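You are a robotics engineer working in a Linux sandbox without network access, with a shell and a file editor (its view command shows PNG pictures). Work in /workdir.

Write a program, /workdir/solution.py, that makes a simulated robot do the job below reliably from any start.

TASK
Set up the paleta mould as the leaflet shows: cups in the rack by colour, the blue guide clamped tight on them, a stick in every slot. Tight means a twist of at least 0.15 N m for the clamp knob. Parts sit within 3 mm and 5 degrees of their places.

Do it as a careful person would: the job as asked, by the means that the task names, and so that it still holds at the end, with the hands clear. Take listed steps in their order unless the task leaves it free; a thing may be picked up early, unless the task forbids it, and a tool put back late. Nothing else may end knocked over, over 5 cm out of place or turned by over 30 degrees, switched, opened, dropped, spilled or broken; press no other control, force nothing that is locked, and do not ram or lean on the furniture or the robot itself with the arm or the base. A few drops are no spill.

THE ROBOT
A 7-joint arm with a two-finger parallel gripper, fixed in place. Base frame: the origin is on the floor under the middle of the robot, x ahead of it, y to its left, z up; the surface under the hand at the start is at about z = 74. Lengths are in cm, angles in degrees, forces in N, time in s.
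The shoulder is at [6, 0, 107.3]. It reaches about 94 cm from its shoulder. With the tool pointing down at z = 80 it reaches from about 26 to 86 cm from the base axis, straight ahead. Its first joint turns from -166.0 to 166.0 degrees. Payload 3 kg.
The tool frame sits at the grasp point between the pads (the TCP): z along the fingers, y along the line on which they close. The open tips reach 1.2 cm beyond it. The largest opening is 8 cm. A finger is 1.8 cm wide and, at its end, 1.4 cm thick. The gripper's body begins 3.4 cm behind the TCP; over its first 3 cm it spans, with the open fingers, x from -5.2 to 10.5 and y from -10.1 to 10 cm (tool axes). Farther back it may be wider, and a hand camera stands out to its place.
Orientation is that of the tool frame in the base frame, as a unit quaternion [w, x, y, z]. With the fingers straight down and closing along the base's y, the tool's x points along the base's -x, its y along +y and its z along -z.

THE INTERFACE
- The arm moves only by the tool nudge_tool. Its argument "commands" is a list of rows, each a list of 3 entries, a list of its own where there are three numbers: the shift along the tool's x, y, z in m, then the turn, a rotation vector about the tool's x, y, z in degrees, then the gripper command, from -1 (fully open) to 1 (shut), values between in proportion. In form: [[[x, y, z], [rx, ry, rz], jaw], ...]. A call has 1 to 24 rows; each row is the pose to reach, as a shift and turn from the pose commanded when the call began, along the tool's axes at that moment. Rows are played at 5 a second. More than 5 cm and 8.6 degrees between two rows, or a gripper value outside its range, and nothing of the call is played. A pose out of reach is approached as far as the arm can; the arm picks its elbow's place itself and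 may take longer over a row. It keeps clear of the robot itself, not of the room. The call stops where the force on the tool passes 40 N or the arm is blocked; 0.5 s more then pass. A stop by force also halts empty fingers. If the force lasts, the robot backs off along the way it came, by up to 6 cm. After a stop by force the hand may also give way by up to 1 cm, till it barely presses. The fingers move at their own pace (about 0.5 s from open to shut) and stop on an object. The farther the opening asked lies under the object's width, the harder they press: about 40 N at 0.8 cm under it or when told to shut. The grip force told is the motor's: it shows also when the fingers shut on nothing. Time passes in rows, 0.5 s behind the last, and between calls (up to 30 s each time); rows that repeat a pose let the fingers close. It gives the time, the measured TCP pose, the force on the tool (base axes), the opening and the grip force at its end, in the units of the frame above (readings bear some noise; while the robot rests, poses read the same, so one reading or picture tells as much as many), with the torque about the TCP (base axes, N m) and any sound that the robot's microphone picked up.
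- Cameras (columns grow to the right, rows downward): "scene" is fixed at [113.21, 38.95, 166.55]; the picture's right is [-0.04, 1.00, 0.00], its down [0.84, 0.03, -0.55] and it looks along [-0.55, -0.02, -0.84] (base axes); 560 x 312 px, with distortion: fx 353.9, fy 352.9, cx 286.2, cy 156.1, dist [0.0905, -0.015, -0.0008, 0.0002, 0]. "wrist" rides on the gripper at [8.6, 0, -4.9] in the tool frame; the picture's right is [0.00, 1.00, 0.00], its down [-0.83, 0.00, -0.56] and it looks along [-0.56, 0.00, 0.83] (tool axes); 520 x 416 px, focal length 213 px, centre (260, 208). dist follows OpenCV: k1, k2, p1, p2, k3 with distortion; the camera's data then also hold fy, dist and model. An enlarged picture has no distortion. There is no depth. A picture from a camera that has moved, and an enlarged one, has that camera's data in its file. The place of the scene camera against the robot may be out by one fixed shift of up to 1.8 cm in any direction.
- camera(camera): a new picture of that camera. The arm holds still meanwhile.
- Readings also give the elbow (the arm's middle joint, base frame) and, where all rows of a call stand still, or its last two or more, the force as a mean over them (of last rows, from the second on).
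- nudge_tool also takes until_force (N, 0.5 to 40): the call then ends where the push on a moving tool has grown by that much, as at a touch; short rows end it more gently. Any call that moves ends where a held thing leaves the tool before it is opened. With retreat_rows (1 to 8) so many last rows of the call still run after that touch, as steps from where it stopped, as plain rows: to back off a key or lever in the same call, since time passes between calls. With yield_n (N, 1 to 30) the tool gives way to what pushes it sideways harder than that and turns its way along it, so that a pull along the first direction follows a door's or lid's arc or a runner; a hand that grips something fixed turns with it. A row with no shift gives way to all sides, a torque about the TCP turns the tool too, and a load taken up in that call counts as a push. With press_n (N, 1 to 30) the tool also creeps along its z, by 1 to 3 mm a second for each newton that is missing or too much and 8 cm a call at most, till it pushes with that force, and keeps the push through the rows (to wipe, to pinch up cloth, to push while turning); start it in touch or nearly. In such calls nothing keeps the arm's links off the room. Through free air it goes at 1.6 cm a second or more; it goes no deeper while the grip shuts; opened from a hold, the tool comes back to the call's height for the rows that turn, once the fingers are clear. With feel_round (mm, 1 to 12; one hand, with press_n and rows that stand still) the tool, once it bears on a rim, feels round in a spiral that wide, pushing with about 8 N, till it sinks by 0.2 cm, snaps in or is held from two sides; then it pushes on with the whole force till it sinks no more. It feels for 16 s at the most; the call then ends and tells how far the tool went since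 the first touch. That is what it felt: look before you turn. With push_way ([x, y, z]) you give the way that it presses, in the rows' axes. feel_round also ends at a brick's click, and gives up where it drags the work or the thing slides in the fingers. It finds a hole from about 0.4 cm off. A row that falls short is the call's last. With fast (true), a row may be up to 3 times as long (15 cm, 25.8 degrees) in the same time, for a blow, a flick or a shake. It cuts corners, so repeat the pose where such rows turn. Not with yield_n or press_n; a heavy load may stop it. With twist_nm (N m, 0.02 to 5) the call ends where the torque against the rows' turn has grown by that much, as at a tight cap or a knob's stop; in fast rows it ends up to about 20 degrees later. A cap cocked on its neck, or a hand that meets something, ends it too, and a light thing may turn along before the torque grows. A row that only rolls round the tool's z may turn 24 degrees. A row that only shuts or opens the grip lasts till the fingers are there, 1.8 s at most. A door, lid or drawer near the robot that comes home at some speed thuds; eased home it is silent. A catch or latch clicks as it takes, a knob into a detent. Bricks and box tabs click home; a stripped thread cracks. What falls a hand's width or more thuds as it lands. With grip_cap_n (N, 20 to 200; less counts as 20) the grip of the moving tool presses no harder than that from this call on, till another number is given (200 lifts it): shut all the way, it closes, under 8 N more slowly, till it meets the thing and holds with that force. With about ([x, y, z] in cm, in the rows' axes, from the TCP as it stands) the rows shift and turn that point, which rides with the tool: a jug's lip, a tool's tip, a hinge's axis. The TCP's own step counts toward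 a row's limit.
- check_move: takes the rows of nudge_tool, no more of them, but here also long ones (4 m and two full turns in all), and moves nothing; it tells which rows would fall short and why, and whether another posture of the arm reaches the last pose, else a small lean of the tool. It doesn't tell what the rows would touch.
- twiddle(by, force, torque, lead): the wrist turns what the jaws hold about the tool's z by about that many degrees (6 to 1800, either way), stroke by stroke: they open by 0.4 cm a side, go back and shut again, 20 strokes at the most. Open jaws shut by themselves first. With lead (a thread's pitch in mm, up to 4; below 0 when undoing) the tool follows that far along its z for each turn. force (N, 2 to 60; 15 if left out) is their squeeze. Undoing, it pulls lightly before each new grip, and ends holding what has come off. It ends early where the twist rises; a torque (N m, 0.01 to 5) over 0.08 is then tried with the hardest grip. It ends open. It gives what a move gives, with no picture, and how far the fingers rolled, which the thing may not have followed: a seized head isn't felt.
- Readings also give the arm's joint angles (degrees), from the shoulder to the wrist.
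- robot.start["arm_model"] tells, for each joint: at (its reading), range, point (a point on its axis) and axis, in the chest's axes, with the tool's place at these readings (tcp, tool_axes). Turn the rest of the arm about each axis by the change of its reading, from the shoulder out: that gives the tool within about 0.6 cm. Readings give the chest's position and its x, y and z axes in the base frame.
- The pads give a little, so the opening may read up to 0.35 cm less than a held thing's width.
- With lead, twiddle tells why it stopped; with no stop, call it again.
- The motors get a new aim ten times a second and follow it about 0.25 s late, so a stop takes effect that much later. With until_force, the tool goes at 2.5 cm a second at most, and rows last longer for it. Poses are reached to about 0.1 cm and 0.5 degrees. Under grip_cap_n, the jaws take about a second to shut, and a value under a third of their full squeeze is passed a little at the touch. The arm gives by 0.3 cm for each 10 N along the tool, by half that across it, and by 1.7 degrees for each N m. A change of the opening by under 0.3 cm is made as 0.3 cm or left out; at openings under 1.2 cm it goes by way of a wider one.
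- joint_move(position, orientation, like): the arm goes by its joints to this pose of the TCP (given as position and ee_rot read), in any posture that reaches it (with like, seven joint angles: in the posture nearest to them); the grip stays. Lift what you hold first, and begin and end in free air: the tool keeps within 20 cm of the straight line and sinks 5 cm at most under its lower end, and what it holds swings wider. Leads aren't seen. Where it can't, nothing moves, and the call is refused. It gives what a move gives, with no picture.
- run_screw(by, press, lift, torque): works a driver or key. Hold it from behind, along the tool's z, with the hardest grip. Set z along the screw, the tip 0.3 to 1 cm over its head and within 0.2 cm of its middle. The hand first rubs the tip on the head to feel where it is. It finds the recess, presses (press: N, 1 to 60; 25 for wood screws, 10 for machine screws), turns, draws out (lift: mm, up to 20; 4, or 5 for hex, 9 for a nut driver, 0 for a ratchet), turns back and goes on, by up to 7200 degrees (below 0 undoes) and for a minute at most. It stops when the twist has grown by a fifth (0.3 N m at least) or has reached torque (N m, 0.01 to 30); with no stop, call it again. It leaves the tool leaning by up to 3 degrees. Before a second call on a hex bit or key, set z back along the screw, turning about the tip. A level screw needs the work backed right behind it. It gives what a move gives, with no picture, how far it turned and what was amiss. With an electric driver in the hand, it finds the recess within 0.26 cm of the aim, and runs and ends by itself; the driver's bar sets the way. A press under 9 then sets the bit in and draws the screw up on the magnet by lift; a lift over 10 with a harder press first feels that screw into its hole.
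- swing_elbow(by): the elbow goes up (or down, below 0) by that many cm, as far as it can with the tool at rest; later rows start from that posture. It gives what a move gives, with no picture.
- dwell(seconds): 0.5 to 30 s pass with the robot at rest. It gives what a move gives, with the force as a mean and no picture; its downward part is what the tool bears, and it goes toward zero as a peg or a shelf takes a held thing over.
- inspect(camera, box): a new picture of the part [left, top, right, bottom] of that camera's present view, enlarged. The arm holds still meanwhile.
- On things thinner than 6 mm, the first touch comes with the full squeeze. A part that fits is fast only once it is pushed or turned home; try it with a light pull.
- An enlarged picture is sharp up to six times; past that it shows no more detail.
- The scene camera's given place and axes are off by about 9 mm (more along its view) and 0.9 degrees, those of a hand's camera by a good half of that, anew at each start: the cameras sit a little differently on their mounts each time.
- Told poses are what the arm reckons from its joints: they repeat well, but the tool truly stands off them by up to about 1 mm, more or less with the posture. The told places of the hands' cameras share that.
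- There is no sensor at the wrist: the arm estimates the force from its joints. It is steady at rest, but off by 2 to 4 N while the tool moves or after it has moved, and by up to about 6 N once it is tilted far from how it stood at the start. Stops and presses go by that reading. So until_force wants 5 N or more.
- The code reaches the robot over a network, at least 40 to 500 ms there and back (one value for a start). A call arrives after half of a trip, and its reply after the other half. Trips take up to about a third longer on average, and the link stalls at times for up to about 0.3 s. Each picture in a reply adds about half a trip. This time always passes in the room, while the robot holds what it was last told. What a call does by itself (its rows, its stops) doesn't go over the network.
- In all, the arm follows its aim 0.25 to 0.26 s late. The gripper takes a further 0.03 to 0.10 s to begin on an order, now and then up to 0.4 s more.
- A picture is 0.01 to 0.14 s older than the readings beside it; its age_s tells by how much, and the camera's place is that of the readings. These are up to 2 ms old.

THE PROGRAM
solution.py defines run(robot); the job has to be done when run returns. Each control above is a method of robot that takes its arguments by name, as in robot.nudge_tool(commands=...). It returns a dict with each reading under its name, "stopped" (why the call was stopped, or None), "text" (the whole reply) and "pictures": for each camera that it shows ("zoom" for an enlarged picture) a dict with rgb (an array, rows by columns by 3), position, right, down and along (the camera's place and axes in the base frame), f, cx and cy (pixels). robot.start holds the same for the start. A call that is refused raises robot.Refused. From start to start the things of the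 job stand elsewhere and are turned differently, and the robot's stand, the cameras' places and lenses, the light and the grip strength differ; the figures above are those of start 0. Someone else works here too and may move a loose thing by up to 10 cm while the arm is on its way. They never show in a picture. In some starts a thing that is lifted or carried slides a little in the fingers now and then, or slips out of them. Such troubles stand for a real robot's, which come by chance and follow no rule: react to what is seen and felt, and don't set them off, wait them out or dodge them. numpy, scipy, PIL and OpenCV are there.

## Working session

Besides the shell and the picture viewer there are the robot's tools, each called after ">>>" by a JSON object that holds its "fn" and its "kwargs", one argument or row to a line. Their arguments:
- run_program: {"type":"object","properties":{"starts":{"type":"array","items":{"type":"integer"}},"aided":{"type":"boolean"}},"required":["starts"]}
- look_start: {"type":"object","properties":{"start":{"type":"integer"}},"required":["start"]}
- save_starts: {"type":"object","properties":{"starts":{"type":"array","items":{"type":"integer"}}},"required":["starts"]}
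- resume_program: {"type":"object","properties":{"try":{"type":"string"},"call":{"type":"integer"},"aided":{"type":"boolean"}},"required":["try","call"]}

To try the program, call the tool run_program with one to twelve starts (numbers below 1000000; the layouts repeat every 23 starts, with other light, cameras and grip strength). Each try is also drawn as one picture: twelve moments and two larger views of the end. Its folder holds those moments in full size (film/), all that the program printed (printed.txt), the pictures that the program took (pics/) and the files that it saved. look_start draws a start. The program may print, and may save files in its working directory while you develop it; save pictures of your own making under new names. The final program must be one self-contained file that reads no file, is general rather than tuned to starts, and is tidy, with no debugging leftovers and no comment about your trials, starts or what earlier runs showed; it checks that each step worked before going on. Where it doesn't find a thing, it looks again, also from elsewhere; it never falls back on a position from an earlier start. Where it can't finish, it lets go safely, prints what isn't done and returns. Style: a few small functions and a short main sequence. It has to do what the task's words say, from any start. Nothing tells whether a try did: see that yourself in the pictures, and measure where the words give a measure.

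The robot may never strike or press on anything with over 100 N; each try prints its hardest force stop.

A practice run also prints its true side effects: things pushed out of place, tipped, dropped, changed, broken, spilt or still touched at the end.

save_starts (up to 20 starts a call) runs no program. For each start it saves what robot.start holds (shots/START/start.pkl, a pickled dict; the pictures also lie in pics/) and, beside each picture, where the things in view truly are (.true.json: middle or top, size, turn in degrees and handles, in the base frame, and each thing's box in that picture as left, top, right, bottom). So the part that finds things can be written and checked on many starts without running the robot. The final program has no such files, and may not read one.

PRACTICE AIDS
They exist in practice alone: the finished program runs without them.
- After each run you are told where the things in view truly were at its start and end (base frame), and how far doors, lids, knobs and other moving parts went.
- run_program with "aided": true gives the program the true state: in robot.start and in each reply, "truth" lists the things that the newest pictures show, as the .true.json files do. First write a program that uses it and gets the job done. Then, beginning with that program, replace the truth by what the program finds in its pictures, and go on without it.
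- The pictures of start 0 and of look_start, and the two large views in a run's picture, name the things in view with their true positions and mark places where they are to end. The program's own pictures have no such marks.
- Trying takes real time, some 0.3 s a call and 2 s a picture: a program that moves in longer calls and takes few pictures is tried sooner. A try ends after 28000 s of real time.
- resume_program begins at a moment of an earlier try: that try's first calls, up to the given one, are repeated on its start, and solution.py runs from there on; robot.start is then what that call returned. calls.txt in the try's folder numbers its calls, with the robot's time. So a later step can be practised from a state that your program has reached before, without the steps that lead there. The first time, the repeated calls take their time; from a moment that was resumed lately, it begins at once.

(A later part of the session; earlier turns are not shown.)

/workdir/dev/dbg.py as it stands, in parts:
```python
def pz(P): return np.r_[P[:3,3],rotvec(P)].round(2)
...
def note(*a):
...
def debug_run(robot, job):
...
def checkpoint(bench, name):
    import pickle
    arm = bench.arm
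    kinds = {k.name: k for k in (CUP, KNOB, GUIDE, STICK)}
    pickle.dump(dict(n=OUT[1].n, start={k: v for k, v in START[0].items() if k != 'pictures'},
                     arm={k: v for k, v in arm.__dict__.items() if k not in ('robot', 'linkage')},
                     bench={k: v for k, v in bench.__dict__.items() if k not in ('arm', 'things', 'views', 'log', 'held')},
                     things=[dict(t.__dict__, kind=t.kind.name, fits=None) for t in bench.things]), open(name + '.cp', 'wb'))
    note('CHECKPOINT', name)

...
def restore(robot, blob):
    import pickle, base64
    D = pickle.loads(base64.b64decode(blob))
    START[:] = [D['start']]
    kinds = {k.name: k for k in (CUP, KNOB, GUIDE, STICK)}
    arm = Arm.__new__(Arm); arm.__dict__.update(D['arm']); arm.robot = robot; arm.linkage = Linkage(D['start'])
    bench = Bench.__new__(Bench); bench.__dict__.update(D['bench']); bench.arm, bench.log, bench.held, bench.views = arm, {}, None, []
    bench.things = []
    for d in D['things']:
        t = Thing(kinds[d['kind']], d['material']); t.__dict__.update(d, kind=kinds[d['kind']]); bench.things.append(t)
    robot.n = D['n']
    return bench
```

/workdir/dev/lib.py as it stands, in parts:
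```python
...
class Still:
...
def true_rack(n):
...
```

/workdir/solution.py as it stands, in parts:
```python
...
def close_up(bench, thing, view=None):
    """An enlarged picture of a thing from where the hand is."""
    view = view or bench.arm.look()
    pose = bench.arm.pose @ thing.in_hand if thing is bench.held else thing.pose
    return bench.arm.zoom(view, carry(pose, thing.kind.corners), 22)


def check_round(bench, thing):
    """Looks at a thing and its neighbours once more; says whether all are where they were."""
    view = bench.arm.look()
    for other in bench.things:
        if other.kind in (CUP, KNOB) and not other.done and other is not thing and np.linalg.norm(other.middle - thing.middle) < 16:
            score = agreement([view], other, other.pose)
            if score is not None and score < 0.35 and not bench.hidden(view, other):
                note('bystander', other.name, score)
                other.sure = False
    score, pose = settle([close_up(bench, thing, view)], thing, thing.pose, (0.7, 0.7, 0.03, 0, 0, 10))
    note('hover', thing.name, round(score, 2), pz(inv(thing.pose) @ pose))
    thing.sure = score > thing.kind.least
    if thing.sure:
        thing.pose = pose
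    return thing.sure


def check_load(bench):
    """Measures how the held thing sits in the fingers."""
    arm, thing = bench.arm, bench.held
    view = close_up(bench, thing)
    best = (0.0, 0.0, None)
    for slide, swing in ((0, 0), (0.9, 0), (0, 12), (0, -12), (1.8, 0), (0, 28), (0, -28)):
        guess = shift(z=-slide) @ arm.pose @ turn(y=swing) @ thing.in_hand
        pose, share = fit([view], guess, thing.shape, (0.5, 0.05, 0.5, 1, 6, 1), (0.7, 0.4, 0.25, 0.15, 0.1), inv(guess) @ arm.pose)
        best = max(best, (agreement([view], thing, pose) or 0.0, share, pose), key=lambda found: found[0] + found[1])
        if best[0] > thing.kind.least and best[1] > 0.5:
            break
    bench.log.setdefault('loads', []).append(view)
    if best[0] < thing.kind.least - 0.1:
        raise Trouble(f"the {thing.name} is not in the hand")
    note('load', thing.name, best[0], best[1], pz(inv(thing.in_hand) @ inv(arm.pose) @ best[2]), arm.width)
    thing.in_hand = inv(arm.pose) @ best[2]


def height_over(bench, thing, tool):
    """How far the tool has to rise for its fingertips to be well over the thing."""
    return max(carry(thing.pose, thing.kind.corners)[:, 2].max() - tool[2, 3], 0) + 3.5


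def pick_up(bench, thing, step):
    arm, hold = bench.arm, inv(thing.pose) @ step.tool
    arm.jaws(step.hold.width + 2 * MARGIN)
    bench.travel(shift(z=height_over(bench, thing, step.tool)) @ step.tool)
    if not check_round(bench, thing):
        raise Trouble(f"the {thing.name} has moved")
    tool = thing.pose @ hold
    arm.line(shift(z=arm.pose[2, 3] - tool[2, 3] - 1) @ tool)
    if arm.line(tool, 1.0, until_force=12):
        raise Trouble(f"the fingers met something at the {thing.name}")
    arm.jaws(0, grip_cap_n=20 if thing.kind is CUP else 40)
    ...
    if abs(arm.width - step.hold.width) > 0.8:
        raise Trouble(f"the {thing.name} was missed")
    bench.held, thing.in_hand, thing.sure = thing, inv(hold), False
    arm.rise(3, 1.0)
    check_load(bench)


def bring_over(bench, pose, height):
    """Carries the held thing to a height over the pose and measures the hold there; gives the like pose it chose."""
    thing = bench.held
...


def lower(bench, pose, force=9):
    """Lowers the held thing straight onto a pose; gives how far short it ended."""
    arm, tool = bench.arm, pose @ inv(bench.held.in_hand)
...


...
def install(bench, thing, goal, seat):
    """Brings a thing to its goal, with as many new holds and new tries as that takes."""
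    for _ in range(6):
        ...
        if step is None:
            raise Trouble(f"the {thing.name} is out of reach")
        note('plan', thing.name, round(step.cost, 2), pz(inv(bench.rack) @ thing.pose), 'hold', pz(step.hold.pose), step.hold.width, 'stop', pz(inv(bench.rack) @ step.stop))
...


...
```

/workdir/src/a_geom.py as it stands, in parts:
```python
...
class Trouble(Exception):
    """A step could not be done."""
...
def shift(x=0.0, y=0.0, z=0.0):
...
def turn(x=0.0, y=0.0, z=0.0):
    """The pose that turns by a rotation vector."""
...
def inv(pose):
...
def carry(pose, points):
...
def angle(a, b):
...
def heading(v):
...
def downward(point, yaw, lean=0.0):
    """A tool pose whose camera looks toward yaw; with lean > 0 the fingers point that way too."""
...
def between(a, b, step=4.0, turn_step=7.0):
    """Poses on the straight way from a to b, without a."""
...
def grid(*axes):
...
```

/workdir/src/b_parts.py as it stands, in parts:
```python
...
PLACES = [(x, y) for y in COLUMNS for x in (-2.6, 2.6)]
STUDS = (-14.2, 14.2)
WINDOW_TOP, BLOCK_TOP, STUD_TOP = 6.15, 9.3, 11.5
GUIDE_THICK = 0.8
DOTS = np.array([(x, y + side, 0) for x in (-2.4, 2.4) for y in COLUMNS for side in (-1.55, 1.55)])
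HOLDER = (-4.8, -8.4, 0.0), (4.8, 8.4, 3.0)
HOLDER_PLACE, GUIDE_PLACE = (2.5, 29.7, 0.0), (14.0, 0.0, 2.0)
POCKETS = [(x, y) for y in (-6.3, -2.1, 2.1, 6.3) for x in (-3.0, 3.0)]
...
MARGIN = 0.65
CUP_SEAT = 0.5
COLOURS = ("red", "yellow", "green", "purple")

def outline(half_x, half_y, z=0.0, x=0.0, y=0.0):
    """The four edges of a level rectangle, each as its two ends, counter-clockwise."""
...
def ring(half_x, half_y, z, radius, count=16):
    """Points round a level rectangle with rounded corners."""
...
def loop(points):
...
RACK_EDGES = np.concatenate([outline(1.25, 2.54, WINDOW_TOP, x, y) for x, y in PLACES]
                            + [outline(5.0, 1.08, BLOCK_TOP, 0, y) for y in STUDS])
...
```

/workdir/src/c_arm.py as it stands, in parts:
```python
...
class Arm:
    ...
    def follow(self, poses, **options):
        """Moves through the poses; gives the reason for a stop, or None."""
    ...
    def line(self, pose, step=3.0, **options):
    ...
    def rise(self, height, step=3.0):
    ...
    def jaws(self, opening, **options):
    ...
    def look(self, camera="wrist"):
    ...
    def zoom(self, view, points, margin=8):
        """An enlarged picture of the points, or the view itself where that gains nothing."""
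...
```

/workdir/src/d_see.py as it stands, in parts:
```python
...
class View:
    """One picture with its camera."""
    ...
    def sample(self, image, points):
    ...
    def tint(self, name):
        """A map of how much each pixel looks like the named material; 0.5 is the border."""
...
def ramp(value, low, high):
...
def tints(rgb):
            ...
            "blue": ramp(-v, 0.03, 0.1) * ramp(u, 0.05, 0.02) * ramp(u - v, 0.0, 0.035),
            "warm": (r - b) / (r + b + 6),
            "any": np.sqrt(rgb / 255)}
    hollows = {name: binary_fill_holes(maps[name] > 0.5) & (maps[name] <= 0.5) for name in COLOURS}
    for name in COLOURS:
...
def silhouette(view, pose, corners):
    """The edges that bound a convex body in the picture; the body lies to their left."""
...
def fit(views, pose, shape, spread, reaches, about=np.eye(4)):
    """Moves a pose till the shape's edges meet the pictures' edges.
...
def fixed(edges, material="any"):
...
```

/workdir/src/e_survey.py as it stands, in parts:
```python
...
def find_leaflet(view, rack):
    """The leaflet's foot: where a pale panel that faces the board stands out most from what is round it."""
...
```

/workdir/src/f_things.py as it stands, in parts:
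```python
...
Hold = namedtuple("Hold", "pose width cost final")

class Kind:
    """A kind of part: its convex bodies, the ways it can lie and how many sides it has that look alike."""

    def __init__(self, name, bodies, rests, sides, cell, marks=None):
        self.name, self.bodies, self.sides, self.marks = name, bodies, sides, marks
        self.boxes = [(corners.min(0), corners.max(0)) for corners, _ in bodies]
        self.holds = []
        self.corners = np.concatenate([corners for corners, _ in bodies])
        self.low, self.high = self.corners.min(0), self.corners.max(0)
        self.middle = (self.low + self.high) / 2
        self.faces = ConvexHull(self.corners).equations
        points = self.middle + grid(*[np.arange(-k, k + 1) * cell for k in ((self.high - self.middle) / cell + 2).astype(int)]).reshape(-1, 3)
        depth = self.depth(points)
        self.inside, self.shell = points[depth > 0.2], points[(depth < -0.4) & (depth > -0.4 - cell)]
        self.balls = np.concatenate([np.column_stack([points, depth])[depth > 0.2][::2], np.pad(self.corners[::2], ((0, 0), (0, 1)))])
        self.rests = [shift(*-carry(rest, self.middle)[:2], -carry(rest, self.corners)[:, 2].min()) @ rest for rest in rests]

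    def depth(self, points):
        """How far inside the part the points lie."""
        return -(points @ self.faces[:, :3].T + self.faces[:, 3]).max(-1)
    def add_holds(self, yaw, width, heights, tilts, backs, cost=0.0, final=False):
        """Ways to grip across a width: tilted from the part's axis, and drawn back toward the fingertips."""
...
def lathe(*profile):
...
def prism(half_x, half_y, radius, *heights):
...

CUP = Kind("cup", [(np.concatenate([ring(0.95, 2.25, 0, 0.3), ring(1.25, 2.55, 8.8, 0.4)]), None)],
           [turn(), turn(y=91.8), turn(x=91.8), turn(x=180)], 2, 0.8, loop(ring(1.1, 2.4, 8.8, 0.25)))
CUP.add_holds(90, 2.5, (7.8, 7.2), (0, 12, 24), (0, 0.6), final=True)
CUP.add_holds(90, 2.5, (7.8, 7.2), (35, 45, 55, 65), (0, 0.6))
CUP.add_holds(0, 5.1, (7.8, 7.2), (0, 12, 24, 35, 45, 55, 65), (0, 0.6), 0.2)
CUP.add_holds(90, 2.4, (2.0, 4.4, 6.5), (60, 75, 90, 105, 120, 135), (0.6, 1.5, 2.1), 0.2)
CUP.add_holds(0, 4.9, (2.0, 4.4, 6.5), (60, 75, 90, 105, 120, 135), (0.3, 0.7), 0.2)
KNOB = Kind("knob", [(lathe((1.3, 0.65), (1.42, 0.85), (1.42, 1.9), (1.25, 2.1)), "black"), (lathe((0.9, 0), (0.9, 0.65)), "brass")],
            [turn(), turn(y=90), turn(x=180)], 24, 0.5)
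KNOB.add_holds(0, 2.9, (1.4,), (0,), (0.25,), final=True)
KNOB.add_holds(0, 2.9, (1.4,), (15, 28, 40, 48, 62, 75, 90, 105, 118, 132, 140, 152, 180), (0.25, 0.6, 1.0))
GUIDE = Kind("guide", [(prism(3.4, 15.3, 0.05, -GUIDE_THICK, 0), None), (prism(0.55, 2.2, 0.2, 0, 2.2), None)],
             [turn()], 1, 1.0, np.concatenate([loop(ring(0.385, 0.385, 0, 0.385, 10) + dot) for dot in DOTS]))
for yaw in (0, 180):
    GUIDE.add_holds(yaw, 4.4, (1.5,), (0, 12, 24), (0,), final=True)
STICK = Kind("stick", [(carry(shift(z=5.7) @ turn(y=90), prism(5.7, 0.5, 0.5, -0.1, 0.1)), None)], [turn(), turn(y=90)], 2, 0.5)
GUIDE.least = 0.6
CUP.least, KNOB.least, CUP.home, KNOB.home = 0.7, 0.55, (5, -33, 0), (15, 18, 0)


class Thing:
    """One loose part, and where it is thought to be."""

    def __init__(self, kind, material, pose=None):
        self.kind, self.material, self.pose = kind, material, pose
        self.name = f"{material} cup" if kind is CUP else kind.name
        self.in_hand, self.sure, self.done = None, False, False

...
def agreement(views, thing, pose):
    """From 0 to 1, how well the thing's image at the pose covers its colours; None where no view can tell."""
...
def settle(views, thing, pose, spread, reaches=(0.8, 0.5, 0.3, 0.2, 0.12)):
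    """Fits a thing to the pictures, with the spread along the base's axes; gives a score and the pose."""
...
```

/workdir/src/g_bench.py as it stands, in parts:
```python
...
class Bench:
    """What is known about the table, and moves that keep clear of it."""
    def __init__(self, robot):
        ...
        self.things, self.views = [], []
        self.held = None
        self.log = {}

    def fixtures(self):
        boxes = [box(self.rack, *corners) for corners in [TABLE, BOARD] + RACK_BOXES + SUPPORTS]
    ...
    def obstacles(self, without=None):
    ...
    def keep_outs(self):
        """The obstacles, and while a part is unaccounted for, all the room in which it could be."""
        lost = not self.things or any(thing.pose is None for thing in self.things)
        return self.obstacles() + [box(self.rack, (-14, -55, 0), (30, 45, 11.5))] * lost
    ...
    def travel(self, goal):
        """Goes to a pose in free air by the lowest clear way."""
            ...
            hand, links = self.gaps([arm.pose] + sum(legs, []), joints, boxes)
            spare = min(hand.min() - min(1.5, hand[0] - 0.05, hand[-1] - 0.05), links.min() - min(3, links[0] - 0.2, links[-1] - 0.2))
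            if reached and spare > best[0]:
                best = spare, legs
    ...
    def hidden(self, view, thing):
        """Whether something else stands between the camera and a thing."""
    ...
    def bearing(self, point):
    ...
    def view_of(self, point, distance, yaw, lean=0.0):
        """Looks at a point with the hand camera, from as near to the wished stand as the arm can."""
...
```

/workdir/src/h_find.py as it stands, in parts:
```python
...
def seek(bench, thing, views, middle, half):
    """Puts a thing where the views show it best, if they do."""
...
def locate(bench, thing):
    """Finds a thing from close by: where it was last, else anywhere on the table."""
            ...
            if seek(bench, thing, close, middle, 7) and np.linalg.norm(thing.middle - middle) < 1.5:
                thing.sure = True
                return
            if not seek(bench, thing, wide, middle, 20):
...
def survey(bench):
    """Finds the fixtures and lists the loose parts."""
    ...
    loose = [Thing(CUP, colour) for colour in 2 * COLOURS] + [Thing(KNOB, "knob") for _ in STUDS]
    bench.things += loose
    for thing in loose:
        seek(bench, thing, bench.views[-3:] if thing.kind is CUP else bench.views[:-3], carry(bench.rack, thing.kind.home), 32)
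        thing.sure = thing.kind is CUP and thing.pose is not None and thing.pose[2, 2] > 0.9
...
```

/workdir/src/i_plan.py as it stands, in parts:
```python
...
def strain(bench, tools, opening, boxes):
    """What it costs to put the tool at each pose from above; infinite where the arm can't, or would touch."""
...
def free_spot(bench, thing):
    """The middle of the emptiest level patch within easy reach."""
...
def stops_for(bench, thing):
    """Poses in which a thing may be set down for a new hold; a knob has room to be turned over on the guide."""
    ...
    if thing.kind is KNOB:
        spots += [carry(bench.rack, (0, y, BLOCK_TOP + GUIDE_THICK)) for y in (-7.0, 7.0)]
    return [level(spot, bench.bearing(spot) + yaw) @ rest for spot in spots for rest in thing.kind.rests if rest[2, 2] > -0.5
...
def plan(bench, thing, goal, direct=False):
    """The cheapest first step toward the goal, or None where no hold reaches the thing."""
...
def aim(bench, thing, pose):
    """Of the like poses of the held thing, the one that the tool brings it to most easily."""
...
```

View /workdir/v/a.png

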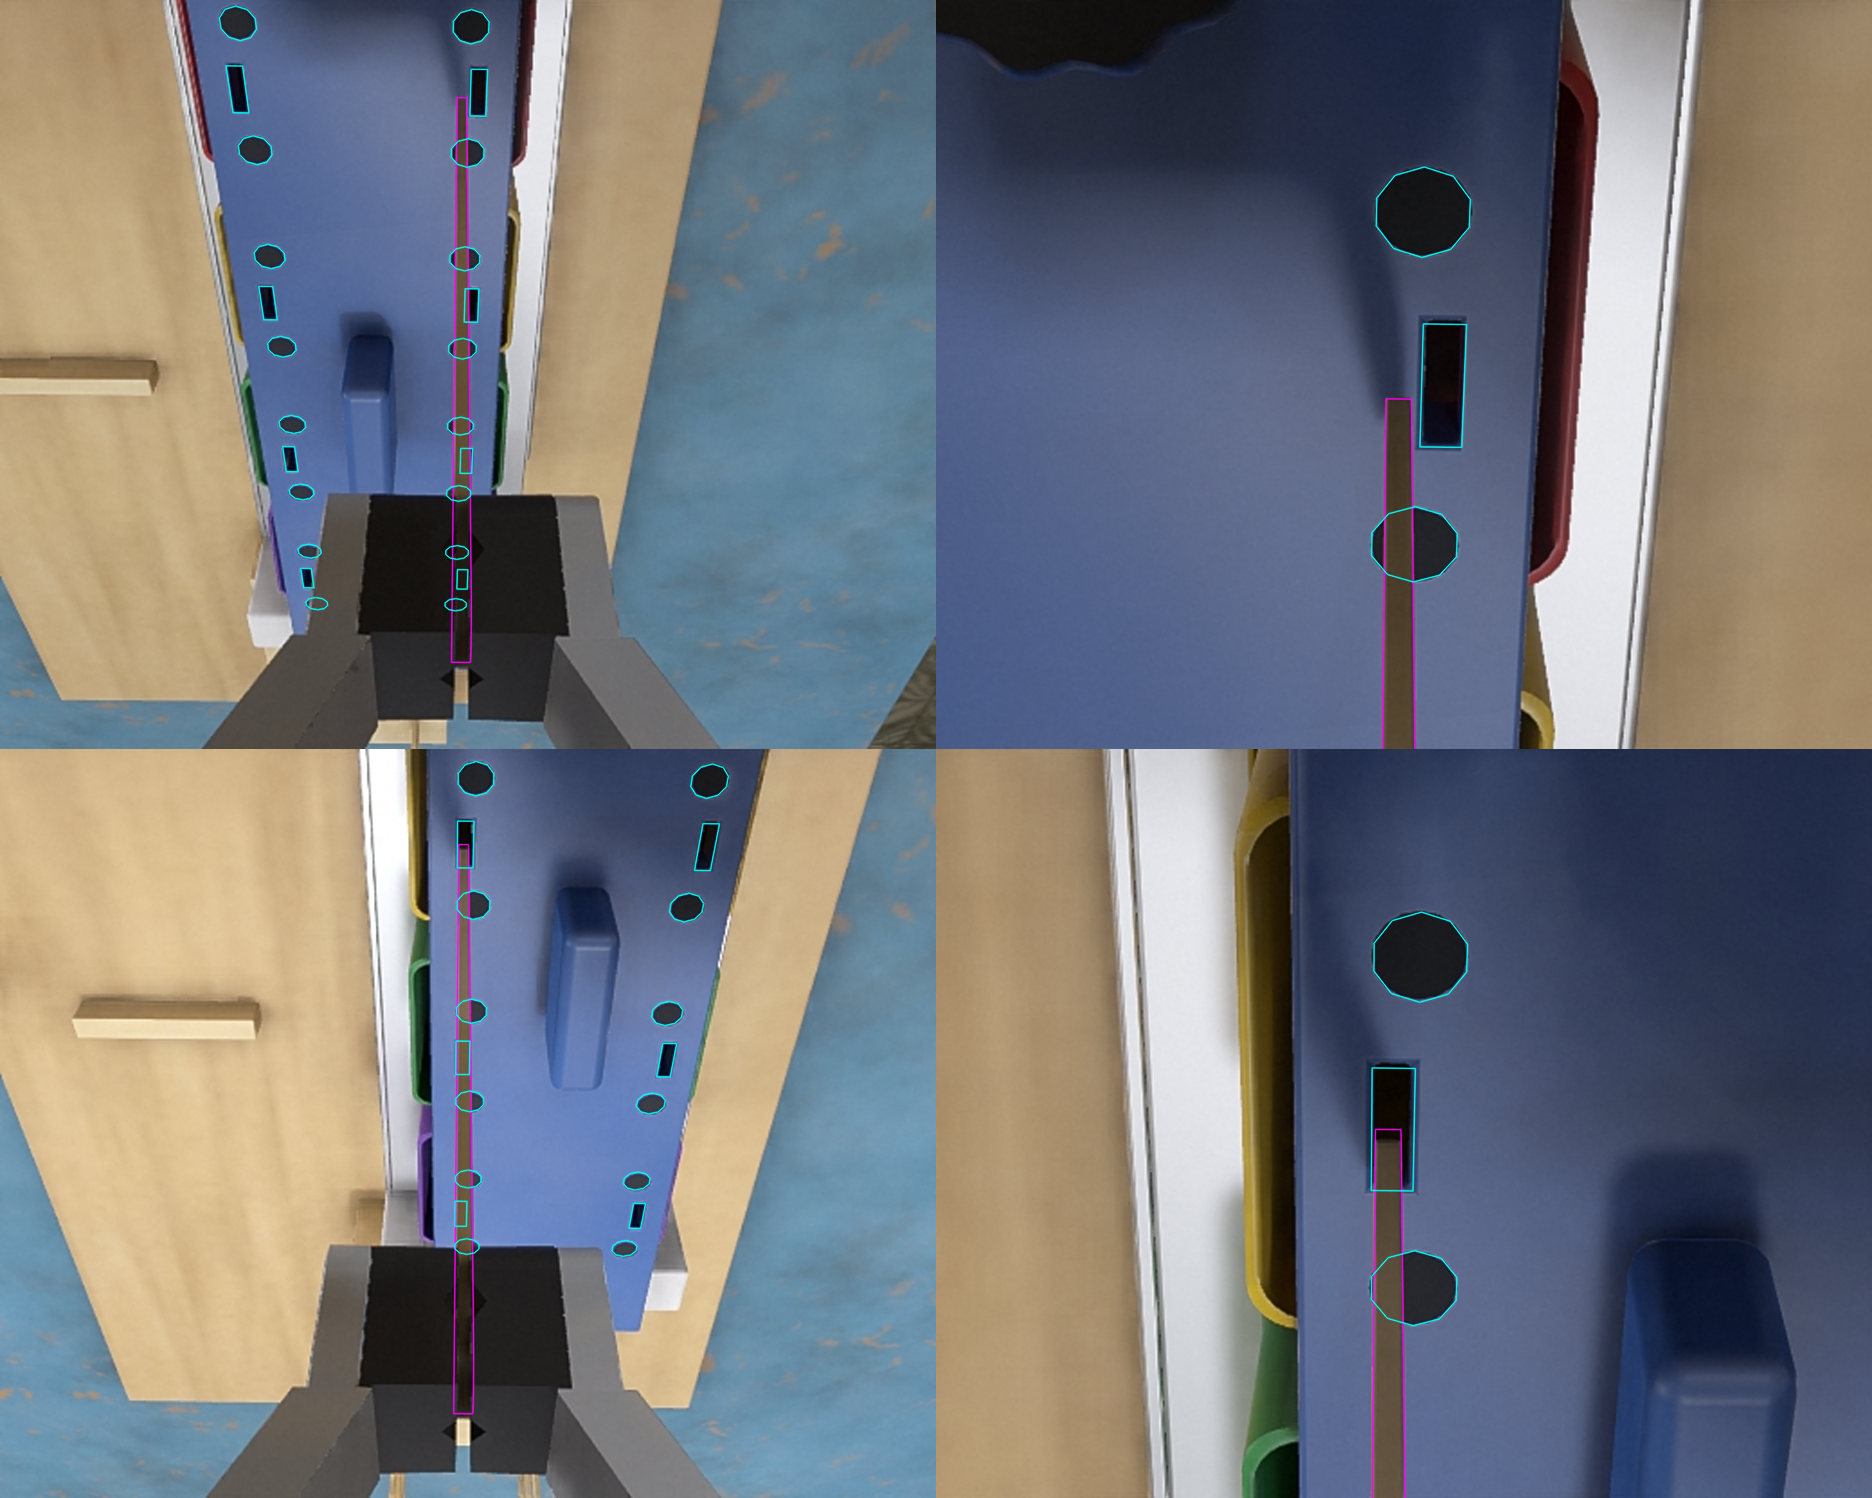

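```bash
cd /workdir && python3 - <<'E'
def sub(path, old, new, count=1):
    s=open(path).read(); assert old in s, (path, old); open(path,'w').write(s.replace(old,new,count))
sub('src/b_parts.py','GUIDE_THICK = 0.8\n','GUIDE_THICK = 0.8\nGUIDE_TOP = BLOCK_TOP + GUIDE_THICK\n')
sub('src/b_parts.py','CUP_SEAT = 0.5\n','CUP_SEAT, STICK_SEAT, STICK_LENGTH = 0.5, 0.9, 11.4\nKNOB_TWIST = 0.3\n')
sub('src/b_parts.py','HOLDER_PLACE, GUIDE_PLACE = (2.5, 29.7, 0.0)','HOLDER_PLACE, GUIDE_PLACE = (2.5, 29.8, 0.0)')
s=open('src/f_things.py').read()
a=s.index('class Kind:'); b=s.index('    def depth(')
s=s[:a]+'''class Kind:
    """A kind of part: its convex bodies, the ways it can lie and how many sides it has that look alike."""

    def __init__(self, name, bodies, rests, sides, cell, least, grip, marks=None):
        self.name, self.bodies, self.sides, self.marks = name, bodies, sides, marks
        self.least, self.grip, self.holds = least, grip, []
        self.boxes = [(corners.min(0), corners.max(0)) for corners, _ in bodies]
        self.corners = np.concatenate([corners for corners, _ in bodies])
        self.low, self.high = self.corners.min(0), self.corners.max(0)
        self.middle = (self.low + self.high) / 2
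        self.faces = ConvexHull(self.corners).equations
        points = self.middle + grid(*[np.arange(-k, k + 1) * cell for k in ((self.high - self.middle) / cell + 2).astype(int)]).reshape(-1, 3)
        depth = self.depth(points)
        deep = depth > min(0.2, depth.max() / 2)
        self.inside, self.shell = points[deep], points[(depth < -0.4) & (depth > -0.4 - cell)]
        self.balls = np.concatenate([np.column_stack([points, depth])[deep][::2], np.pad(self.corners[::2], ((0, 0), (0, 1)))])
        self.rests = [shift(*-carry(rest, self.middle)[:2], -carry(rest, self.corners)[:, 2].min()) @ rest for rest in rests]

'''+s[b:]
a=s.index('CUP = Kind('); b=s.index('class Thing:')
s=s[:a]+'''CUP = Kind("cup", [(np.concatenate([ring(0.95, 2.25, 0, 0.3), ring(1.25, 2.55, 8.8, 0.4)]), None)],
           [turn(), turn(y=91.8), turn(x=91.8), turn(x=180)], sides=2, cell=0.8, least=0.7, grip=20,
           marks=loop(ring(1.1, 2.4, 8.8, 0.25)))
CUP.add_holds(90, 2.5, (7.8, 7.2), (0, 12, 24), (0, 0.6), final=True)
CUP.add_holds(90, 2.5, (7.8, 7.2), (35, 45, 55, 65), (0, 0.6))
CUP.add_holds(0, 5.1, (7.8, 7.2), (0, 12, 24, 35, 45, 55, 65), (0, 0.6), 0.2)
CUP.add_holds(90, 2.4, (2.0, 4.4, 6.5), (60, 75, 90, 105, 120, 135), (0.6, 1.5, 2.1), 0.2)
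CUP.add_holds(0, 4.9, (2.0, 4.4, 6.5), (60, 75, 90, 105, 120, 135), (0.3, 0.7), 0.2)
KNOB = Kind("knob", [(lathe((1.3, 0.65), (1.42, 0.85), (1.42, 1.9), (1.25, 2.1)), "black"), (lathe((0.9, 0), (0.9, 0.65)), "brass")],
            [turn(), turn(y=90), turn(x=180)], sides=24, cell=0.5, least=0.55, grip=200)
KNOB.add_holds(0, 2.8, (1.4,), (0,), (0.25,), final=True)
KNOB.add_holds(0, 2.8, (1.4,), (15, 28, 40, 48), (0.25, 0.6), 0.3, final=True)
KNOB.add_holds(0, 2.8, (1.4,), (48, 62, 75, 90, 105, 118, 132, 140, 152, 180), (0.25, 0.6, 1.0), 0.3)
GUIDE = Kind("guide", [(prism(3.4, 15.3, 0.05, -GUIDE_THICK, 0), None), (prism(0.55, 2.2, 0.2, 0, 2.2), None)],
             [turn()], sides=1, cell=1.0, least=0.5, grip=200,
             marks=np.concatenate([loop(ring(0.385, 0.385, 0, 0.385, 10) + dot) for dot in DOTS]))
GUIDE.add_holds(0, 4.4, (1.5,), (0, 12, 24), (0,), final=True)
GUIDE.add_holds(180, 4.4, (1.5,), (0, 12, 24), (0,), final=True)
STICK = Kind("stick", [(carry(shift(z=STICK_LENGTH / 2) @ turn(y=90), prism(STICK_LENGTH / 2, 0.5, 0.5, -0.1, 0.1)), None)],
             [turn(y=90)], sides=2, cell=0.5, least=0.35, grip=40)
STICK.holds += [Hold(downward((0, y, STICK_LENGTH - 0.3), 90, tilt), 0.2, abs(y), True) for y in (0, 0.3, -0.3) for tilt in (0, 14, -14)]


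'''+s[b:]
open('src/f_things.py','w').write(s)
sub('src/h_find.py','''        seek(bench, thing, bench.views[-3:] if thing.kind is CUP else bench.views[:-3], carry(bench.rack, thing.kind.home), 32)''',
'''        views, middle = (bench.views[-3:], (5, -33, 0)) if thing.kind is CUP else (bench.views[:-3], (15, 18, 0))
        seek(bench, thing, views, carry(bench.rack, middle), 32)''')
sub('src/h_find.py','''    bench.things += loose
''','''    bench.things += loose
    bench.things[0].sure = True
''')
sub('src/g_bench.py','''    def fixtures(self):''','''    def all(self, kind):
        return [thing for thing in self.things if thing.kind is kind]

    def fixtures(self):''')
sub('src/g_bench.py','''            spare = min(hand.min() - min(1.5, hand[0] - 0.05, hand[-1] - 0.05), links.min() - min(3, links[0] - 0.2, links[-1] - 0.2))
''','''            needed = np.repeat(np.minimum([hand[0] - 0.05, 1.5, hand[-1] - 0.05], 1.5), [len(legs[0]) + 1, len(legs[1]), len(legs[2])])
            spare = min((hand - needed).min(), links.min() - min(3, links[0] - 0.2, links[-1] - 0.2))
''')
sub('src/i_plan.py','BLOCK_TOP + GUIDE_THICK','GUIDE_TOP')
sub('src/d_see.py','''            "warm": (r - b) / (r + b + 6),
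''','''            "warm": (r - b) / (r + b + 6),
            "wood": ramp(u + v, 0.03, 0.1) * ramp(total, 50, 110),
''')
E
cat > src/j_handle.py <<'E'


# ---------------------------------------------------------------- picking up and setting down

def close_up(bench, thing, view=None):
    """An enlarged picture of a thing from where the hand is."""
    view = view or bench.arm.look()
    pose = bench.arm.pose @ thing.in_hand if thing is bench.held else thing.pose
    return bench.arm.zoom(view, carry(pose, thing.kind.corners), 22)


def check_round(bench, thing):
    """Looks at a thing and its neighbours once more, and fails if one of them has moved."""
    view = bench.arm.look()
    for other in bench.all(CUP) + bench.all(KNOB):
        if not other.done and other is not thing and other.pose is not None and np.linalg.norm(other.middle - thing.middle) < 16:
            score = agreement([view], other, other.pose)
            if score is not None and score < 0.3 and not bench.hidden(view, other):
                note('bystander', other.name, score)
                other.astray = True
    score, pose = settle([close_up(bench, thing, view)], thing, thing.pose, (0.7, 0.7, 0.03, 0, 0, 10))
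    note('hover', thing.name, round(score, 2), pz(inv(thing.pose) @ pose))
    if score < thing.kind.least:
        thing.astray = True
    else:
        thing.pose = pose
    if any(other.astray for other in bench.things):
        raise Trouble("something has moved")


def holding(bench):
    return bench.held is not None and bench.arm.width > max(bench.hold.width - 0.9, 0.07)


def check_load(bench):
    """Measures how the held thing sits in the fingers."""
    arm, thing = bench.arm, bench.held
    if not holding(bench):
        raise Trouble(f"the {thing.name} is not in the hand")
    if thing.kind is STICK:
        return
    view = close_up(bench, thing)
    best = (0.0, 0.0, None)
    for slide, swing in ((0, 0), (0.9, 0), (0, 12), (0, -12), (1.8, 0), (0, 28), (0, -28)):
        guess = shift(z=-slide) @ arm.pose @ turn(y=swing) @ thing.in_hand
        pose, share = fit([view], guess, thing.shape, (0.5, 0.05, 0.5, 1, 6, 1), (0.7, 0.4, 0.25, 0.15, 0.1), inv(guess) @ arm.pose)
        best = max(best, (agreement([view], thing, pose) or 0.0, share, pose), key=lambda found: found[0] + found[1])
        if best[0] > thing.kind.least and best[1] > 0.45:
            break
    bench.log.setdefault('loads', []).append(view)
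    if best[0] < thing.kind.least - 0.15:
        raise Trouble(f"the {thing.name} sits askew in the hand")
    note('load', thing.name, best[0], best[1], pz(inv(thing.in_hand) @ inv(arm.pose) @ best[2]), arm.width)
    thing.in_hand = inv(arm.pose) @ best[2]


def height_over(thing, tool):
    """How far the tool has to rise for its fingertips to be well over the thing."""
    return max(carry(thing.pose, thing.kind.corners)[:, 2].max() - tool[2, 3], 0) + 3.5


def pick_up(bench, thing, step):
    arm, hold = bench.arm, inv(thing.pose) @ step.tool
    arm.jaws(step.hold.width + 2 * MARGIN)
    bench.travel(shift(z=height_over(thing, step.tool)) @ step.tool)
    if thing.kind is not STICK:
        check_round(bench, thing)
    tool, thing.sure = thing.pose @ hold, False
    arm.line(shift(z=arm.pose[2, 3] - tool[2, 3] - 1) @ tool)
    if arm.line(tool, 1.0, until_force=12):
        raise Trouble(f"the fingers met something at the {thing.name}")
    arm.jaws(0, grip_cap_n=thing.kind.grip)
    note('grip', arm.width, pz(inv(tool) @ arm.pose))
    bench.held, bench.hold, thing.in_hand = thing, step.hold, inv(hold)
    if not holding(bench) or arm.width > step.hold.width + 0.8:
        bench.held = None
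        raise Trouble(f"the {thing.name} was missed")
    arm.rise(3.5, 1.0)
    check_load(bench)


def bring_over(bench, pose, height):
    """Carries the held thing to a height over the pose and measures the hold there; gives the like pose it chose."""
    thing = bench.held
    pose = aim(bench, thing, pose)
    bench.travel(shift(z=height) @ pose @ inv(thing.in_hand))
    check_load(bench)
    return pose


def lower(bench, pose, force=9):
    """Lowers the held thing straight onto a pose; gives how far short it ended."""
    arm, tool = bench.arm, pose @ inv(bench.held.in_hand)
    start = shift(z=max(arm.pose[2, 3] - tool[2, 3] - 0.3, 0.5)) @ tool
    arm.line(start)
    way = between(start, shift(z=0.5) @ tool, 0.5) + between(shift(z=0.5) @ tool, shift(z=-0.12) @ tool, 0.11)
    stop = arm.follow(way + way[-1:], until_force=force)
    note('lower', bool(stop), pz(inv(tool) @ arm.pose), arm.force)
    if not holding(bench):
        raise Trouble(f"the {bench.held.name} slipped out")
    return arm.pose[2, 3] - tool[2, 3]


def let_go(bench):
    arm, thing = bench.arm, bench.held
    thing.pose, bench.held = arm.pose @ thing.in_hand, None
    arm.jaws(arm.width + 2 * MARGIN + 0.1)
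    arm.rise(height_over(thing, arm.pose), 2.0)


def set_down(bench, pose):
    thing = bench.held
    pose = bring_over(bench, pose, 3)
    lower(bench, pose)
    let_go(bench)
    score, thing.pose = settle([close_up(bench, thing)], thing, pose, (0.7, 0.7, 0.03, 0, 0, 10))
    note('down', round(score, 2), pz(inv(pose) @ thing.pose))
    thing.sure = thing.kind is CUP and score > 0.85


def put_aside(bench):
    """Sets the held thing down on a free spot, in whatever way it can."""
    arm, thing = bench.arm, bench.held
    stops = stops_for(bench, thing)
    costs = strain(bench, np.array(stops) @ inv(thing.in_hand), arm.width + 2 * MARGIN, bench.obstacles())
    pose = stops[costs.argmin()]
    if not np.isfinite(costs.min()):
        spot = free_spot(bench, thing)
        pose = downward(spot, bench.bearing(spot)) @ thing.in_hand
        pose = shift(z=max(spot[2] - carry(pose, thing.kind.corners)[:, 2].min(), 1.4)) @ pose
    bench.travel(shift(z=4) @ pose @ inv(thing.in_hand))
    lower(bench, pose)
    let_go(bench)


def recover(bench, thing):
    """Frees the hand after a step that went wrong."""
    arm = bench.arm
    if holding(bench):
        try:
            put_aside(bench)
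        except Trouble:
            if holding(bench):
                raise
    if bench.held:
        thing.pose, thing.astray, bench.held = arm.pose @ thing.in_hand, True, None
        for other in bench.all(CUP) + bench.all(KNOB):
            other.sure = False
    else:
        arm.jaws(max(arm.opening, arm.width + 2 * MARGIN))
    arm.rise(4)


def install(bench, thing, goal, seat):
    """Brings a thing to its goal, with as many new holds and new tries as that takes."""
    reason = f"the {thing.name} could not be brought to its place"
    for _ in range(10):
        for other in bench.things:
            if other.astray or (other is thing and not thing.sure):
                locate(bench, other)
        step = plan(bench, thing, goal)
        if step is None:
            raise Trouble(f"the {thing.name} is out of reach")
        note('plan', thing.name, round(step.cost, 2), pz(inv(bench.rack) @ thing.pose), 'hold', pz(step.hold.pose), step.hold.width, 'stop', pz(inv(bench.rack) @ step.stop))
        try:
            pick_up(bench, thing, step)
            if step.stop is goal:
                seat(bench, goal)
                thing.done = True
                return
            set_down(bench, step.stop)
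        except Trouble as trouble:
            reason = str(trouble)
            note('TROUBLE', reason, pz(inv(bench.rack) @ bench.arm.pose), bench.arm.width)
            recover(bench, thing)
    raise Trouble(reason)
E
cat > src/k_steps.py <<'E'


# ---------------------------------------------------------------- the leaflet's steps

def feed(bench, goal, slack, step, force=9):
    """Lowers the held thing into a fit, trying round about where it catches."""
    for dx, dy in ((0, 0), (0, 0), (1, 0), (-1, 0), (0, 1), (0, -1), (1, 1), (-1, -1), (1, -1), (-1, 1)):
        if lower(bench, goal @ shift(dx * step, dy * step), force) < slack:
            return
        bench.arm.rise(1.2)
        check_load(bench)
    raise Trouble(f"the {bench.held.name} would not go into its place")


def confirm(bench, thing, goal, spread):
    """Checks in a picture that a thing sits at its goal."""
    score, thing.pose = settle([close_up(bench, thing)], thing, goal, spread)
    note('seated', thing.name, round(score, 2), pz(inv(goal) @ thing.pose))


def seat_cup(bench, goal):
    cup = bench.held
    goal = bring_over(bench, goal, 10)
    feed(bench, goal, 1.0, 0.2)
    let_go(bench)
    confirm(bench, cup, goal, (0.3, 0.3, 0.3, 1, 1, 3))
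    cup.pose = goal


def fill_rack(bench):
    """Puts in the cups, the easiest first."""
    places = [(COLOURS[i // 2], bench.rack @ shift(x, y, CUP_SEAT)) for i, (x, y) in enumerate(PLACES)]
    while places:
        pairs = [(cup, i) for cup in bench.all(CUP) for i, (colour, _) in enumerate(places) if cup.material == colour and not cup.done]
        steps = [plan(bench, cup, places[i][1], direct=True) for cup, i in pairs]
        cup, i = pairs[np.argmin([step.cost if step else 99 for step in steps])]
        install(bench, cup, places.pop(i)[1], seat_cup)
    checkpoint(bench, 'cups')


def stud_shape(view, pose):
    stud = lathe((0.3, BLOCK_TOP), (0.3, STUD_TOP - 0.1), (0.2, STUD_TOP))
    return [(silhouette(view, pose, stud + y * Y), "any") for y in STUDS] + [(RACK_EDGES[-8:], "any")]


def seat_guide(bench, goal):
    arm, guide = bench.arm, bench.held
    bring_over(bench, goal, 13)
    view = arm.look()
    views = [arm.zoom(view, carry(bench.rack, outline(5, 1.1, BLOCK_TOP, 0, y)), 15) for y in STUDS]
    rack, share = fit(views, bench.rack, stud_shape, (0.1, 0.1, 0, 0, 0, 0.2), (0.2, 0.12, 0.08))
    note('sight', share, pz(inv(bench.rack) @ rack))
    bench.rack, goal = rack, rack @ shift(z=GUIDE_TOP)
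    arm.line(shift(z=3.2) @ goal @ inv(guide.in_hand))
    check_load(bench)
    feed(bench, goal, 0.3, 0.15)
    let_go(bench)
    confirm(bench, guide, goal, (0.3, 0.3, 0.5, 1, 1, 1))
    guide.pose = goal


def fit_guide(bench):
    install(bench, bench.all(GUIDE)[0], bench.rack @ shift(z=GUIDE_TOP), seat_guide)
    checkpoint(bench, 'guide')


def knob_height(bench, knob, seat):
    """How far over its seat the knob stands on the stud."""
    view = close_up(bench, knob)
    fits = [fit([view], shift(z=z) @ seat, knob.shape, (0.03, 0.03, 0.4, 0, 0, 0), (0.3, 0.2, 0.1)) for z in (0, 0.4, 0.8, 1.2)]
    knob.pose, share = max(fits, key=lambda found: found[1])
    bench.log.setdefault('knobs', []).append(view)
    note('knob height', knob.pose[2, 3] - seat[2, 3], share)
    return knob.pose[2, 3] - seat[2, 3]


def seat_knob(bench, goal):
    """Sets the knob on its stud and screws it down till it is tight."""
    arm, knob = bench.arm, bench.held
    goal = bring_over(bench, goal, 2.5)
    feed(bench, goal, 0.35, 0.2, 6)
    let_go(bench)
    seat, twist = shift(z=bench.rack[2, 3] + GUIDE_TOP - goal[2, 3]) @ goal, KNOB_TWIST
    bench.travel(downward(goal[:3, 3] + 5.5 * Z, bench.bearing(goal[:3, 3]) + 0))
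    tool = downward(goal[:3, 3] + 1.65 * Z, bench.bearing(goal[:3, 3]))
    arm.line(tool, 1.0, until_force=12)
    for _ in range(7):
        reply = arm.note(arm.robot.twiddle(by=1080, lead=1.0, torque=twist))
        arm.opening = arm.width
        note('twiddle', reply['stopped'], reply['fingers rolled'], pz(inv(seat) @ arm.pose), arm.joints)
        down = knob_height(bench, knob, seat) < 0.2
        if reply["stopped"] and "twist" in reply["stopped"]:
            break
    knob.pose = seat
    arm.rise(4)


def clamp_guide(bench):
    for y in STUDS:
        knob = [knob for knob in bench.all(KNOB) if not knob.done][0]
        install(bench, knob, bench.rack @ shift(0, y, STUD_TOP - 0.75), seat_knob)
    checkpoint(bench, 'knobs')


def measure_sticks(bench):
    """Measures how each stick leans in its pocket."""
    middle, points = carry(bench.holder, 7 * Z), carry(bench.holder, [(x, y, z) for x, y in POCKETS for z in (3, STICK_LENGTH)])
    square = (heading(bench.holder[:3, 0]) - bench.bearing(middle) + 90) % 180 - 90
    views = [bench.arm.zoom(bench.view_of(middle, 24, square + yaw, 5), points, 12) for yaw in (-70, -25, 25, 70)]
    for stick in bench.all(STICK):
        fits = [fit(views, stick.pose @ turn(y=lean), stick.shape, (0.1, 0.1, 0.05, 1.5, 1.5, 1), (0.4, 0.25, 0.15, 0.1, 0.07), shift(z=1.5))
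                for lean in (-1.5, 0, 1.5)]
        pose, share = max(fits, key=lambda found: found[1])
        note('stick', share, pz(inv(stick.pose) @ pose))
        stick.pose, stick.sure = pose, share > STICK.least


def sight_stick(bench, slot, slide=0.15):
    """Measures the held stick's tip and the slot under it in the same pictures; gives the slot's pose."""
    arm, stick, guide = bench.arm, bench.held, bench.all(GUIDE)[0]
    check_load(bench)
    view = arm.look()
    swings = np.arange(-30, 30.1, 0.25)
    poses = [arm.pose @ turn(y=swing) @ stick.in_hand for swing in swings]
    tips = np.array([pose[:3, 3] + np.outer([0.7, 1.5, -0.7, -1.3], pose[:3, 2]) for pose in poses])
    pose = poses[(view.sample(view.tint("wood"), tips) @ [1, 1, -1, -1] - 0.01 * np.abs(swings)).argmax()]
    views = [view, arm.zoom(view, np.concatenate([carry(slot, outline(2, 2)), pose[:3, 3] + np.outer([-1.5, 3], pose[:3, 2])]))]
    seen, marked = fit(views, guide.pose, fixed(GUIDE.marks, "dark"), (0.15, 0.15, 0, 0, 0, 0.2), (0.3, 0.15, 0.1))
    shape = lambda view, pose: [(silhouette(view, pose, STICK.corners), "warm")]
    pose, share = fit(views, pose, shape, (0.1, 0.1, slide, 1, 2, 0.3), (0.5, 0.3, 0.2, 0.1), inv(pose) @ arm.pose)
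    note('sight stick', marked, pz(inv(guide.pose) @ seen), share, pz(inv(stick.in_hand) @ inv(arm.pose) @ pose), 'tip', carry(inv(seen @ inv(guide.pose) @ slot), pose[:3, 3]))
    bench.log.setdefault('tips', []).append(views[1])
    stick.in_hand = inv(arm.pose) @ pose
    return seen @ inv(guide.pose) @ slot


def seat_stick(bench, goal):
    arm, stick = bench.arm, bench.held
    goal = aim(bench, stick, goal)
    slot = shift(z=bench.rack[2, 3] + GUIDE_TOP - goal[2, 3]) @ goal
    bench.travel(shift(z=2) @ slot @ inv(stick.in_hand))
    for dx in (0, 0, 0.08, -0.08, 0.16, -0.16):
        for _ in range(4):
            seen = sight_stick(bench, slot) @ shift(dx)
            miss = carry(inv(seen) @ arm.pose, stick.in_hand[:3, 3])
            if abs(miss[0]) < 0.04 and abs(miss[1]) < 0.15 and miss[2] < 1.2:
                break
            arm.line(shift(z=0.8) @ seen @ inv(stick.in_hand))
        seat = seen @ shift(z=STICK_SEAT - GUIDE_TOP)
        short = lower(bench, seat, 6)
        if short < 3:
            break
        arm.rise(1)
    else:
        raise Trouble("a stick would not go into its slot")
    let_go(bench)
    stick.pose = seat
    view = close_up(bench, stick)
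    bench.log.setdefault('placed', []).append(view)


def set_sticks(bench):
    measure_sticks(bench)
    checkpoint(bench, 'sticks')
    for stick, (x, y) in zip(bench.all(STICK), PLACES):
        install(bench, stick, bench.rack @ shift(x, y, STICK_SEAT), seat_stick)
E
python3 - <<'E'
def sub(path, old, new, count=1):
    s=open(path).read(); assert old in s, (path, old); open(path,'w').write(s.replace(old,new,count))
import os; os.chdir('/workdir')
sub('src/f_things.py','self.in_hand, self.sure, self.done = None, False, False','self.in_hand, self.sure, self.astray, self.done = None, False, False, False')
sub('src/g_bench.py','self.held = None','self.held = self.hold = None')
sub('src/g_bench.py','any(thing.pose is None for thing in self.things)','any(thing.pose is None or thing.astray for thing in self.things)')
sub('src/h_find.py','thing.sure = True\n                return','thing.sure, thing.astray = True, False\n                return')
sub('dev/dbg.py',"if k not in ('arm', 'things', 'views', 'log', 'held')}","if k not in ('arm', 'things', 'views', 'log', 'held', 'hold')}")
sub('dev/dbg.py',"bench.arm, bench.log, bench.held, bench.views = arm, {}, None, []","bench.arm, bench.log, bench.held, bench.hold, bench.views = arm, {}, None, None, []")
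E
cat > dev/t7.py <<'E'

def job(bench):
    if not bench.things:
        survey(bench)
        note('rack', pz(bench.rack), 'guide', pz(bench.log['guide']), bench.log['share'], pz(bench.arm.skew['wrist']))
    if not all(t.done for t in bench.all(CUP)): fill_rack(bench)
    bench.things[0].sure = True
    if not bench.things[0].done: fit_guide(bench)
    if not all(t.done for t in bench.all(KNOB)): clamp_guide(bench)
    set_sticks(bench)
    bench.arm.rise(12)

def run(robot):
    debug_run(robot, job)
E
dev/mk t7 runs/014_start1/guide.cp
cat > dev/o11.py <<'E'
import sys; sys.path.insert(0,'/workdir/dev')
from lib import *
# reachability of guide, studs and sticks in every layout
for n in range(23):
    b=Bench(Still(n)); b.rack=true_rack(n); b.holder=b.rack@shift(*HOLDER_PLACE); b.leaflet=find_leaflet(View(b.arm,'scene',b.arm.robot.start['pictures']['scene']),b.rack)
    g=Thing(GUIDE,'blue',b.rack@shift(*GUIDE_PLACE)); S=[Thing(STICK,'any',b.holder@shift(x,y)@turn(y=-1.6)) for x,y in POCKETS]
    b.things=[g]+S
    st=plan(b,g,b.rack@shift(z=GUIDE_TOP),True); out=[round(st.cost,1) if st else None]
    g.pose=b.rack@shift(z=GUIDE_TOP)
    b.things+=[Thing(KNOB,'knob',b.rack@shift(0,y,GUIDE_TOP)) for y in STUDS]
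    for s,(x,y) in zip(S,PLACES):
        goal=b.rack@shift(x,y,STICK_SEAT); st=plan(b,s,goal,True); out.append((float(round(st.cost,1)),int(round(angle(st.tool[:3,2],-Z)))) if st else None); s.pose=goal
    r=lambda p: int(np.linalg.norm((carry(b.rack,p)-b.arm.linkage.shoulder)[:2]))
    print(n,int(heading(b.rack[:3,0])),r((14,0,0)),r((0,-14.2,0)),r((0,14.2,0)),r((5.5,36,0)),*out)
E
python3 dev/o11.py
```

```text
call 241
0 45 71 58 60 74 0.0 (0.3, 2) (0.3, 2) (1.3, 2) (1.3, 2) (1.2, 2) (1.2, 2) (0.2, 2) (0.2, 2)
1 0 65 51 54 69 0.0 (0.3, 2) (0.3, 2) (1.2, 2) (1.3, 2) (1.2, 2) (1.2, 2) (0.2, 2) (0.2, 2)
2 45 71 59 59 71 0.0 (0.3, 2) (0.3, 2) (1.3, 2) (1.3, 2) (1.3, 2) (1.3, 2) (0.3, 2) (0.3, 2)
3 45 71 59 59 71 0.0 (0.3, 2) (0.3, 2) (1.3, 2) (1.3, 2) (1.3, 2) (1.3, 2) (0.3, 2) (0.3, 2)
4 0 65 56 51 61 0.0 (0.3, 2) (0.3, 2) (1.3, 2) (1.3, 2) (1.3, 2) (1.3, 2) (0.3, 2) (0.3, 2)
5 0 65 51 56 72 0.0 (0.3, 2) (0.3, 2) (1.2, 2) (1.2, 2) (1.2, 2) (1.2, 2) (0.2, 2) (0.2, 2)
6 0 65 51 54 69 0.0 (0.3, 2) (0.3, 2) (1.2, 2) (1.3, 2) (1.2, 2) (1.2, 2) (0.2, 2) (0.2, 2)
7 0 65 54 51 63 0.0 (0.3, 2) (0.3, 2) (1.3, 2) (1.3, 2) (1.3, 2) (1.3, 2) (0.3, 2) (0.3, 2)
8 45 76 63 65 78 0.0 (0.3, 2) (0.3, 2) (1.3, 2) (1.3, 2) (1.2, 2) (1.3, 2) (0.2, 2) (0.3, 2)
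9 45 72 58 61 77 0.0 (0.3, 2) (0.3, 2) (1.2, 2) (1.2, 2) (1.2, 2) (1.2, 2) (0.2, 2) (0.2, 2)
10 90 70 58 58 72 0.0 (0.3, 2) (0.3, 2) (1.3, 2) (1.3, 2) (1.2, 2) (1.3, 2) (0.2, 2) (0.3, 2)
11 45 71 58 60 74 0.0 (0.3, 2) (0.3, 2) (1.3, 2) (1.3, 2) (1.2, 2) (1.2, 2) (0.2, 2) (0.2, 2)
12 0 65 51 55 72 0.0 (0.3, 2) (0.3, 2) (1.2, 2) (1.2, 2) (1.2, 2) (1.2, 2) (0.2, 2) (0.2, 2)
13 45 76 63 65 78 0.0 (0.3, 2) (0.3, 2) (1.3, 2) (1.3, 2) (1.2, 2) (1.3, 2) (0.2, 2) (0.3, 2)
14 90 71 60 57 69 0.0 (0.3, 2) (0.3, 2) (1.3, 2) (1.3, 2) (1.3, 2) (1.3, 2) (0.3, 2) (0.3, 2)
15 90 70 58 58 72 0.0 (0.3, 2) (0.3, 2) (1.3, 2) (1.3, 2) (1.2, 2) (1.3, 2) (0.2, 2) (0.3, 2)
16 45 71 59 59 71 0.0 (0.3, 2) (0.3, 2) (1.3, 2) (1.3, 2) (1.3, 2) (1.3, 2) (0.3, 2) (0.3, 2)
17 90 71 60 57 69 0.0 (0.3, 2) (0.3, 2) (1.3, 2) (1.3, 2) (1.3, 2) (1.3, 2) (0.3, 2) (0.3, 2)
18 45 72 61 58 69 0.0 (0.3, 2) (0.3, 2) (1.3, 2) (1.3, 2) (1.3, 2) (1.3, 2) (0.3, 2) (0.3, 2)
19 0 65 56 51 61 0.0 (0.3, 2) (0.3, 2) (1.3, 2) (1.3, 2) (1.3, 2) (1.3, 2) (0.3, 2) (0.3, 2)
20 45 72 61 58 69 0.0 (0.3, 2) (0.3, 2) (1.3, 2) (1.3, 2) (1.3, 2) (1.3, 2) (0.3, 2) (0.3, 2)
21 45 71 58 60 74 0.0 (0.3, 2) (0.3, 2) (1.3, 2) (1.3, 2) (1.2, 2) (1.2, 2) (0.2, 2) (0.2, 2)
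22 0 65 56 51 61 0.0 (0.3, 2) (0.3, 2) (1.3, 2) (1.3, 2) (1.3, 2) (1.3, 2) (0.3, 2) (0.3, 2)
```

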